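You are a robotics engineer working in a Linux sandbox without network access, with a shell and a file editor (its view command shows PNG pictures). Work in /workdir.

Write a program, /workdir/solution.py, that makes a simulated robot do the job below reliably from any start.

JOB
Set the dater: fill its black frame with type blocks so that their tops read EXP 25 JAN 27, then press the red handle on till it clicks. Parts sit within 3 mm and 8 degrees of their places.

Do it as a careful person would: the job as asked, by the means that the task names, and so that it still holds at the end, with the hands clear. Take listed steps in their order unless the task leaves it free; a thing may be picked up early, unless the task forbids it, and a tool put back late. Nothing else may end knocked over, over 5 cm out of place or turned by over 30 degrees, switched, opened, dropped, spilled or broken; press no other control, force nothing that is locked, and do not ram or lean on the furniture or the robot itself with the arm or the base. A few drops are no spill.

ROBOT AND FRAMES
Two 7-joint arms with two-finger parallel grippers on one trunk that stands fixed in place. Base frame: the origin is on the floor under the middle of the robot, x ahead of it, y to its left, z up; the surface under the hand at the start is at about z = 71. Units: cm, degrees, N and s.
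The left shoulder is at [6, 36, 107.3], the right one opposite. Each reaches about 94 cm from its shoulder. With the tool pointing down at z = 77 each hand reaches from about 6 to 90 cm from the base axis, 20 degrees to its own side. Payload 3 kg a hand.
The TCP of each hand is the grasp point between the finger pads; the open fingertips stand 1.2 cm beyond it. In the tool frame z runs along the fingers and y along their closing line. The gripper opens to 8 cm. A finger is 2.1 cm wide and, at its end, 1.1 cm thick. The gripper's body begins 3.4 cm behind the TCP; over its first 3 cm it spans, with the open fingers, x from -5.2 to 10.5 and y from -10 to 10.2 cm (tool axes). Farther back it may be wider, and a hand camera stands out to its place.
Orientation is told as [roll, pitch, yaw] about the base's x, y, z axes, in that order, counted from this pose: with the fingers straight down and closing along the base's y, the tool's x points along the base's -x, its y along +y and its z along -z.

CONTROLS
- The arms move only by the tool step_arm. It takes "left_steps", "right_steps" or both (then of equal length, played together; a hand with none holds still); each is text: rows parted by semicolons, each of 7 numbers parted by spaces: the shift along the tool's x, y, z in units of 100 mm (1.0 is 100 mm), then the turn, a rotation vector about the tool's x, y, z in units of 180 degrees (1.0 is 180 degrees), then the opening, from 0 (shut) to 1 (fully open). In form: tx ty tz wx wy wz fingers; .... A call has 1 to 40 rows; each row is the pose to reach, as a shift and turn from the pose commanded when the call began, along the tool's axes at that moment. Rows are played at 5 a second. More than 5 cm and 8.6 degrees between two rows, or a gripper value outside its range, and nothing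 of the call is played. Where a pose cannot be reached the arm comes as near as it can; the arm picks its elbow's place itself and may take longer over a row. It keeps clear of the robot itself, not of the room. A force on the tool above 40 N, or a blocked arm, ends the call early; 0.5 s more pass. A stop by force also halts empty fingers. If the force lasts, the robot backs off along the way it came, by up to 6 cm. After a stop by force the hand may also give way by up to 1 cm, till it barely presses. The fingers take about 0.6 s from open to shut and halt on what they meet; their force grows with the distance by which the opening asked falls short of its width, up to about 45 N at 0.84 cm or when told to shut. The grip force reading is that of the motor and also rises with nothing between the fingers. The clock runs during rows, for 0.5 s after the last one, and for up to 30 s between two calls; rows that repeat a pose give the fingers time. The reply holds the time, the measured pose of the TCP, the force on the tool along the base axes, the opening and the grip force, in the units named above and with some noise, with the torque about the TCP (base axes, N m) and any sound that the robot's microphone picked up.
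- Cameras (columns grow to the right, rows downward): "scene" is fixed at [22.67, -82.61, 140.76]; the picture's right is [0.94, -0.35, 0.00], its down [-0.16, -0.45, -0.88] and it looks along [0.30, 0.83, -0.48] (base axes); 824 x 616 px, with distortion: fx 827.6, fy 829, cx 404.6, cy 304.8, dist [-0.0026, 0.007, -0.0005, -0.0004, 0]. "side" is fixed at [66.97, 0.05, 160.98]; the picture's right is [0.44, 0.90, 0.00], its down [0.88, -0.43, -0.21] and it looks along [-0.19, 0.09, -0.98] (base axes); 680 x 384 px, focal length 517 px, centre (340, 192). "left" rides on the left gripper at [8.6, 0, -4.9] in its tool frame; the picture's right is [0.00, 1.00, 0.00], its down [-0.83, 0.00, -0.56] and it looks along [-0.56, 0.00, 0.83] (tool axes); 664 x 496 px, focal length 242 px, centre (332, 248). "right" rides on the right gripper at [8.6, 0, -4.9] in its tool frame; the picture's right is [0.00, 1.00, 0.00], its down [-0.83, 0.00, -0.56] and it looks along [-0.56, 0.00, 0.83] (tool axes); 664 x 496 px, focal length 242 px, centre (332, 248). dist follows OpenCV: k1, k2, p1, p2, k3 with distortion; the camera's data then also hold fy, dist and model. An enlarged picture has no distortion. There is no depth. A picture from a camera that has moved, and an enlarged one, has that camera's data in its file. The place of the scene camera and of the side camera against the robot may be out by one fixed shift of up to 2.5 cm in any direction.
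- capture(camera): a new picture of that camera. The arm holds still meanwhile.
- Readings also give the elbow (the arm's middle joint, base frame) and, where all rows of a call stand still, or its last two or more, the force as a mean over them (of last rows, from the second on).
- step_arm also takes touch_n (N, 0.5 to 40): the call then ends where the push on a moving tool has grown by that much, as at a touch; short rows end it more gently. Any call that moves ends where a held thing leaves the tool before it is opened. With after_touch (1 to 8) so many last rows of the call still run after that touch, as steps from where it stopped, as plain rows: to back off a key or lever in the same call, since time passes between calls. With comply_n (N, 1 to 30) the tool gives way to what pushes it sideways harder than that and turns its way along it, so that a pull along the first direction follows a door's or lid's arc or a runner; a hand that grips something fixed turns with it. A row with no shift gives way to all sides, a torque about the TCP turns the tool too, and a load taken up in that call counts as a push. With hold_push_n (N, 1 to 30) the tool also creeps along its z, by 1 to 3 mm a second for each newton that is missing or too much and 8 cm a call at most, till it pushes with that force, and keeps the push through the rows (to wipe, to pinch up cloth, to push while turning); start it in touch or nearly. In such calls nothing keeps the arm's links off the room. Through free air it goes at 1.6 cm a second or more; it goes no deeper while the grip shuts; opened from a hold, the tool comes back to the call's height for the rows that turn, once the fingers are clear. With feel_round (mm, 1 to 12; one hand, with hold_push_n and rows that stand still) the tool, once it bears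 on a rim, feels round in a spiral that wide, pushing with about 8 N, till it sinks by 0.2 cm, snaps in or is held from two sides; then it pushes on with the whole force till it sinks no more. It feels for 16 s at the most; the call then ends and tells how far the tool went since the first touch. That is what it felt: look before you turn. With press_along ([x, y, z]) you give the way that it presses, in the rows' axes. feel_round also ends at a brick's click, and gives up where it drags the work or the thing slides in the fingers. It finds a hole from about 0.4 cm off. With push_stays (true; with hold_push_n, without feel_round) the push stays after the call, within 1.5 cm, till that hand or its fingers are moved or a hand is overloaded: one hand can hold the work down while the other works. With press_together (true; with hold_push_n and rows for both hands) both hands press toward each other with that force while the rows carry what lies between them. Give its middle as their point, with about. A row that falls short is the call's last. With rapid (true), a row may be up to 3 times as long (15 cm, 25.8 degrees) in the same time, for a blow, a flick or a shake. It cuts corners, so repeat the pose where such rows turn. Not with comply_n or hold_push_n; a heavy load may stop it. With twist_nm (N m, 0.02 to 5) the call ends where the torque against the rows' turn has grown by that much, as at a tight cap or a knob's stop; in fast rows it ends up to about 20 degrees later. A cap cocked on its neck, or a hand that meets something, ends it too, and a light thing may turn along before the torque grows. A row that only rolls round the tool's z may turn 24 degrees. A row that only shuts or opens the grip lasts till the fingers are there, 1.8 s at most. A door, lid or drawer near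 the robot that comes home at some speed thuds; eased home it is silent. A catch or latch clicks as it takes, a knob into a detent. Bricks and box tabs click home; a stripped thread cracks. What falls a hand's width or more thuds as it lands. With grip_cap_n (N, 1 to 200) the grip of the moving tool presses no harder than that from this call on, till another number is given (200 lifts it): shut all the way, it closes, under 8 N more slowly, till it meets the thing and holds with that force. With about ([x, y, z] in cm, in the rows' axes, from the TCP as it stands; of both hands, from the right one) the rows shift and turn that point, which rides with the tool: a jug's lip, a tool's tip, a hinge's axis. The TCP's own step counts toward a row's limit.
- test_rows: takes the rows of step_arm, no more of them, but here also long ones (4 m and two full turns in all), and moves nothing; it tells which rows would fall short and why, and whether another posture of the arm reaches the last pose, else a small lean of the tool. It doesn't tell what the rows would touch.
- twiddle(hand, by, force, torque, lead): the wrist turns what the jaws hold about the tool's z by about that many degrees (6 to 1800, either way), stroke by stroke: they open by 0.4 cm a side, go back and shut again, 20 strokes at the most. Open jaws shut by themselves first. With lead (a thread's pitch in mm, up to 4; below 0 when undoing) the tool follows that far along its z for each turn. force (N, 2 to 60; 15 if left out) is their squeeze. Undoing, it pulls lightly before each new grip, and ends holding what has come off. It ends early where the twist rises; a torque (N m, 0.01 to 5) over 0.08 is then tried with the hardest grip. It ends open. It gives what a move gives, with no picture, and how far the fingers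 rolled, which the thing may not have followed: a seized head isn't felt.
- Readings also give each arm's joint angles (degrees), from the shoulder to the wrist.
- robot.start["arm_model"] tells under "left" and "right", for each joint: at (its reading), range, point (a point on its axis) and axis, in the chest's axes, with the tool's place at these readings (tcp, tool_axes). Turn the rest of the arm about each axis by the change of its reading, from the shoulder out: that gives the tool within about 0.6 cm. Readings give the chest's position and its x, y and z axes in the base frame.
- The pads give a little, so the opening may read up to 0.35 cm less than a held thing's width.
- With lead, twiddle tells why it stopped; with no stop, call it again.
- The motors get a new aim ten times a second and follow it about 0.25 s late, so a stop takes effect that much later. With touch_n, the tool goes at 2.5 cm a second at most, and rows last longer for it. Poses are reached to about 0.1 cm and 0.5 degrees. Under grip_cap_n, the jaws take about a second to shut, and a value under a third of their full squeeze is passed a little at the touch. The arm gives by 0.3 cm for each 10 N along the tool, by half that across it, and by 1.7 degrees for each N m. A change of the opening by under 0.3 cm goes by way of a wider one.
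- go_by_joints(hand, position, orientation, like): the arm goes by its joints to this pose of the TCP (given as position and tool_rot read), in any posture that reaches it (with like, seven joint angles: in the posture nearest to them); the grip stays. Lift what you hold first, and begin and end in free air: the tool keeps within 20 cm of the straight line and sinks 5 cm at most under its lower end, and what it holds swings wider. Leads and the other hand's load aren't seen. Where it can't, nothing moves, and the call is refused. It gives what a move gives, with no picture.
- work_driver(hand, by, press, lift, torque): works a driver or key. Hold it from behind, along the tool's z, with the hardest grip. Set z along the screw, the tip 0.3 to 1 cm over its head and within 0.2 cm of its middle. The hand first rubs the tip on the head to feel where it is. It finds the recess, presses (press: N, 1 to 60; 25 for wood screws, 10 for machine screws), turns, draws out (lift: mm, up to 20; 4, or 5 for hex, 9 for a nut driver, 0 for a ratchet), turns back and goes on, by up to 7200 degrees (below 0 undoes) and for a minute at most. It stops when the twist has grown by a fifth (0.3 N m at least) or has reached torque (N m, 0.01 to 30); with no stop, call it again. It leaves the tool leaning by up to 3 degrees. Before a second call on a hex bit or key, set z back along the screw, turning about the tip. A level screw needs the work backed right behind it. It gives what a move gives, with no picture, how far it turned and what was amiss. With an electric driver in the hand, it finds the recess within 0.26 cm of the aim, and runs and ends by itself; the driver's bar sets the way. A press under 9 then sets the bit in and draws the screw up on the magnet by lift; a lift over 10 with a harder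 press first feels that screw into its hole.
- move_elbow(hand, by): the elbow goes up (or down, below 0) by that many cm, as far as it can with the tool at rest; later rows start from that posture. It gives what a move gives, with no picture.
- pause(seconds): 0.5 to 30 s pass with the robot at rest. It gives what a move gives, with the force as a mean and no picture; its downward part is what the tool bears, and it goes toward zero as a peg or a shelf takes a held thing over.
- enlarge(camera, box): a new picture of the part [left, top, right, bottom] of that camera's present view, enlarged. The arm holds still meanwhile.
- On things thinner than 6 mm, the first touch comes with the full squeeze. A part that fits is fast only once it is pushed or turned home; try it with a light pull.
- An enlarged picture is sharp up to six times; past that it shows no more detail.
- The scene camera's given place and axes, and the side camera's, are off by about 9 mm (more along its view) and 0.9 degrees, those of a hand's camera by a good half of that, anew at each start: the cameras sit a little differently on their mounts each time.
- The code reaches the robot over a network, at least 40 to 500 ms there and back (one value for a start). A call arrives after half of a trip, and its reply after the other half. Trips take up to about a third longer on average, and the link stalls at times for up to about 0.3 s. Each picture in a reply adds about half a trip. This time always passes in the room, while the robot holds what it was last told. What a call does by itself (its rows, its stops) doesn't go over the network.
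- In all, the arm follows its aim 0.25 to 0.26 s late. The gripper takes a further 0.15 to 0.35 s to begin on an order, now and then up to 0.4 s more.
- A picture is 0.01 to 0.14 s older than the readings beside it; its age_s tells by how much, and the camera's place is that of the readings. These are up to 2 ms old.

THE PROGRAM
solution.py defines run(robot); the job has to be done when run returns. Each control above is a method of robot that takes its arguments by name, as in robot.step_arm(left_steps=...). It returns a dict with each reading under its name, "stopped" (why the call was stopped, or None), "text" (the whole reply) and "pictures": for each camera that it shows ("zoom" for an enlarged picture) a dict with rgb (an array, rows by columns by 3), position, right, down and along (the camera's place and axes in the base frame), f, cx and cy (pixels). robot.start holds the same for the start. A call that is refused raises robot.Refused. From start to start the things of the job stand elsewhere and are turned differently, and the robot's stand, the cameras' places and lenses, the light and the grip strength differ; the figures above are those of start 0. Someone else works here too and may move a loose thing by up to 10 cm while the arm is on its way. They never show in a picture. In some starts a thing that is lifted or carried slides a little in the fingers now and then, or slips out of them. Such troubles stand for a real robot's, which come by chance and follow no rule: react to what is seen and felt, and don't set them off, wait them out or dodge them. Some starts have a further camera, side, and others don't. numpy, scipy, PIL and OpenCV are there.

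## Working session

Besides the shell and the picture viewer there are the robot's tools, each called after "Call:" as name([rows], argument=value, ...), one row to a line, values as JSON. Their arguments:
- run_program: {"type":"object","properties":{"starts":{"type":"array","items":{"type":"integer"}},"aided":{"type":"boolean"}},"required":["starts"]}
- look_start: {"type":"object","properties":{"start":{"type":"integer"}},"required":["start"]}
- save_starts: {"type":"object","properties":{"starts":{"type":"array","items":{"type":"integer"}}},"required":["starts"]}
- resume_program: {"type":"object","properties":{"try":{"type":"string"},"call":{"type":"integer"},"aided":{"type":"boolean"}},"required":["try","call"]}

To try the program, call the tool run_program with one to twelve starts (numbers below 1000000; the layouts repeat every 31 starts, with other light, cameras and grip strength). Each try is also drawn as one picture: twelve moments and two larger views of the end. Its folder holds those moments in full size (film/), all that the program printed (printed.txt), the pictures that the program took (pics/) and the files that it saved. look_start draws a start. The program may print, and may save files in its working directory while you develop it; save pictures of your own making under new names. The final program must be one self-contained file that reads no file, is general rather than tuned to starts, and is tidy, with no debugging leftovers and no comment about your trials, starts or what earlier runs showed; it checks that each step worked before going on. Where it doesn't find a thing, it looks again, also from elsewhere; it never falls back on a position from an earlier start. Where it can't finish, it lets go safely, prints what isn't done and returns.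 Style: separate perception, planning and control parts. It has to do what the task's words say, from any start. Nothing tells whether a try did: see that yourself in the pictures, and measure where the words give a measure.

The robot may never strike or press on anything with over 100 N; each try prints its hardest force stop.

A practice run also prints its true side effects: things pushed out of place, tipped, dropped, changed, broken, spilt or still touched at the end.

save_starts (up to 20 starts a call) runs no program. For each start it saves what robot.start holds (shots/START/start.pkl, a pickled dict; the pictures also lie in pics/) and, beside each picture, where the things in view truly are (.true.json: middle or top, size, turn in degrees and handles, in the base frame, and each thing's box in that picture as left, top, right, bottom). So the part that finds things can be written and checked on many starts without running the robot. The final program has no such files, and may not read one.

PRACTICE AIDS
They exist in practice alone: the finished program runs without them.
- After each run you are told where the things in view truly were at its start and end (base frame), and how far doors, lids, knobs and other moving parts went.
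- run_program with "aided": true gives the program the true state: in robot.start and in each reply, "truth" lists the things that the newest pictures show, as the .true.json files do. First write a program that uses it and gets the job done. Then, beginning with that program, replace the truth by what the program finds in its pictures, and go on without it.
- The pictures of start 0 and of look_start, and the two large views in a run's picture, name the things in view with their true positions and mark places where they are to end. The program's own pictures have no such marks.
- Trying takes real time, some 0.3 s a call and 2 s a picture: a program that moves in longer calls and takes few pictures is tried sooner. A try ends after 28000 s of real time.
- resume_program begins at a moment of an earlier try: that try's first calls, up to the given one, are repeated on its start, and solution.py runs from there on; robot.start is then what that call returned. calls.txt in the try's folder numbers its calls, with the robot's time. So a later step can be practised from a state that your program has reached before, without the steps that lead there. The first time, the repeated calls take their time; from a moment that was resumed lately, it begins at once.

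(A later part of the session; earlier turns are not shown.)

View /workdir/dev/t1.png

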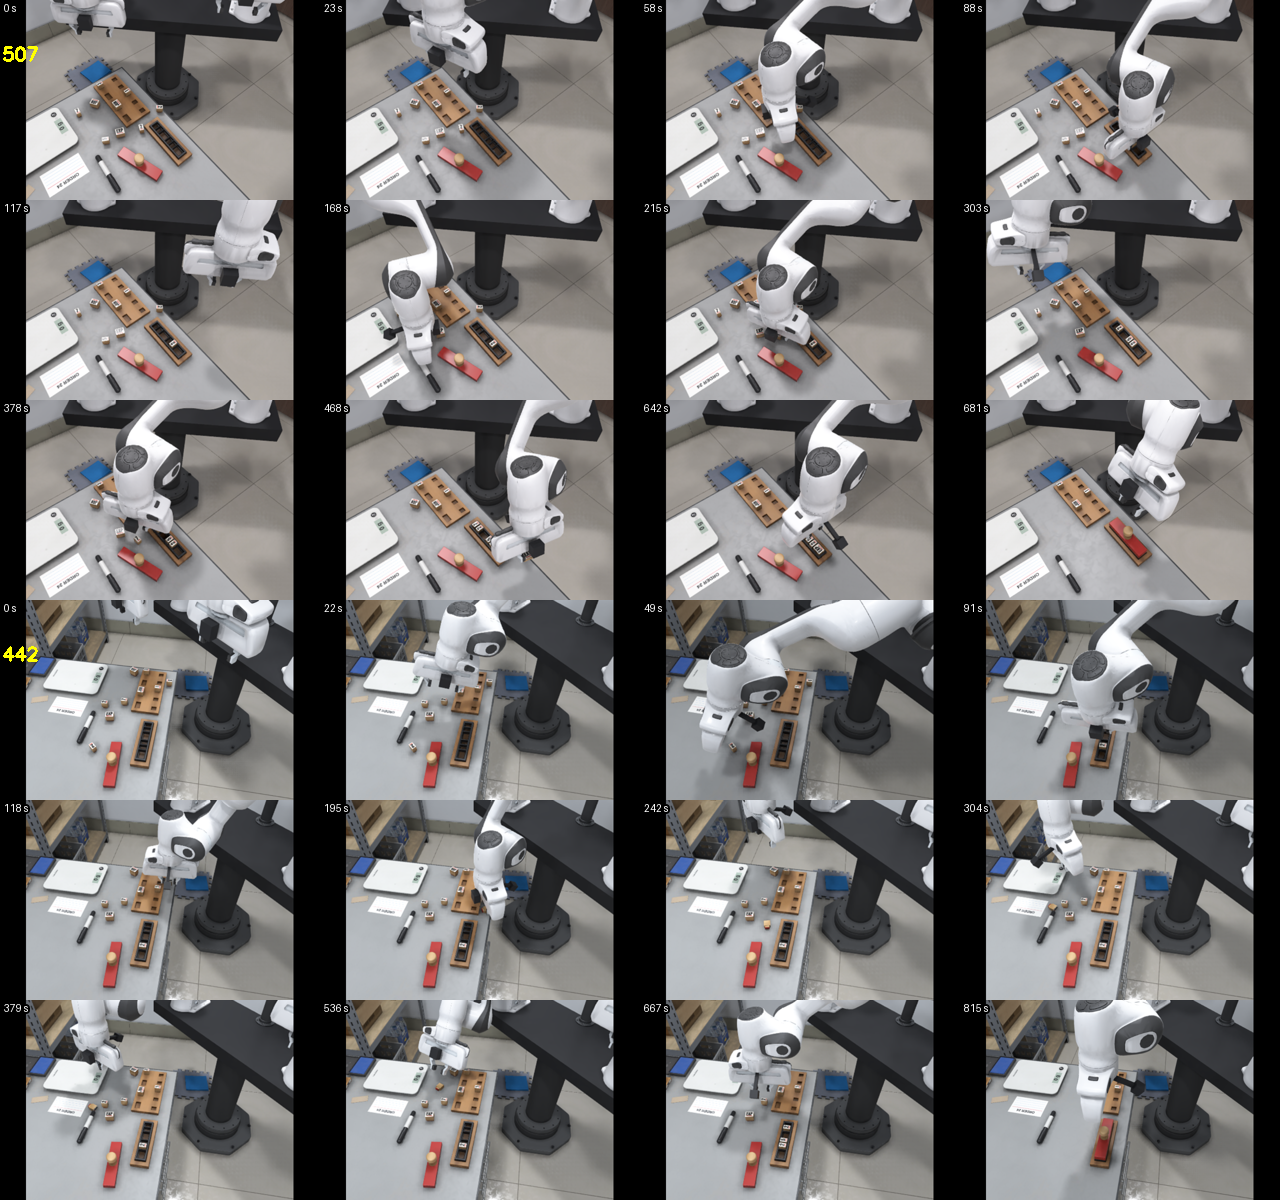

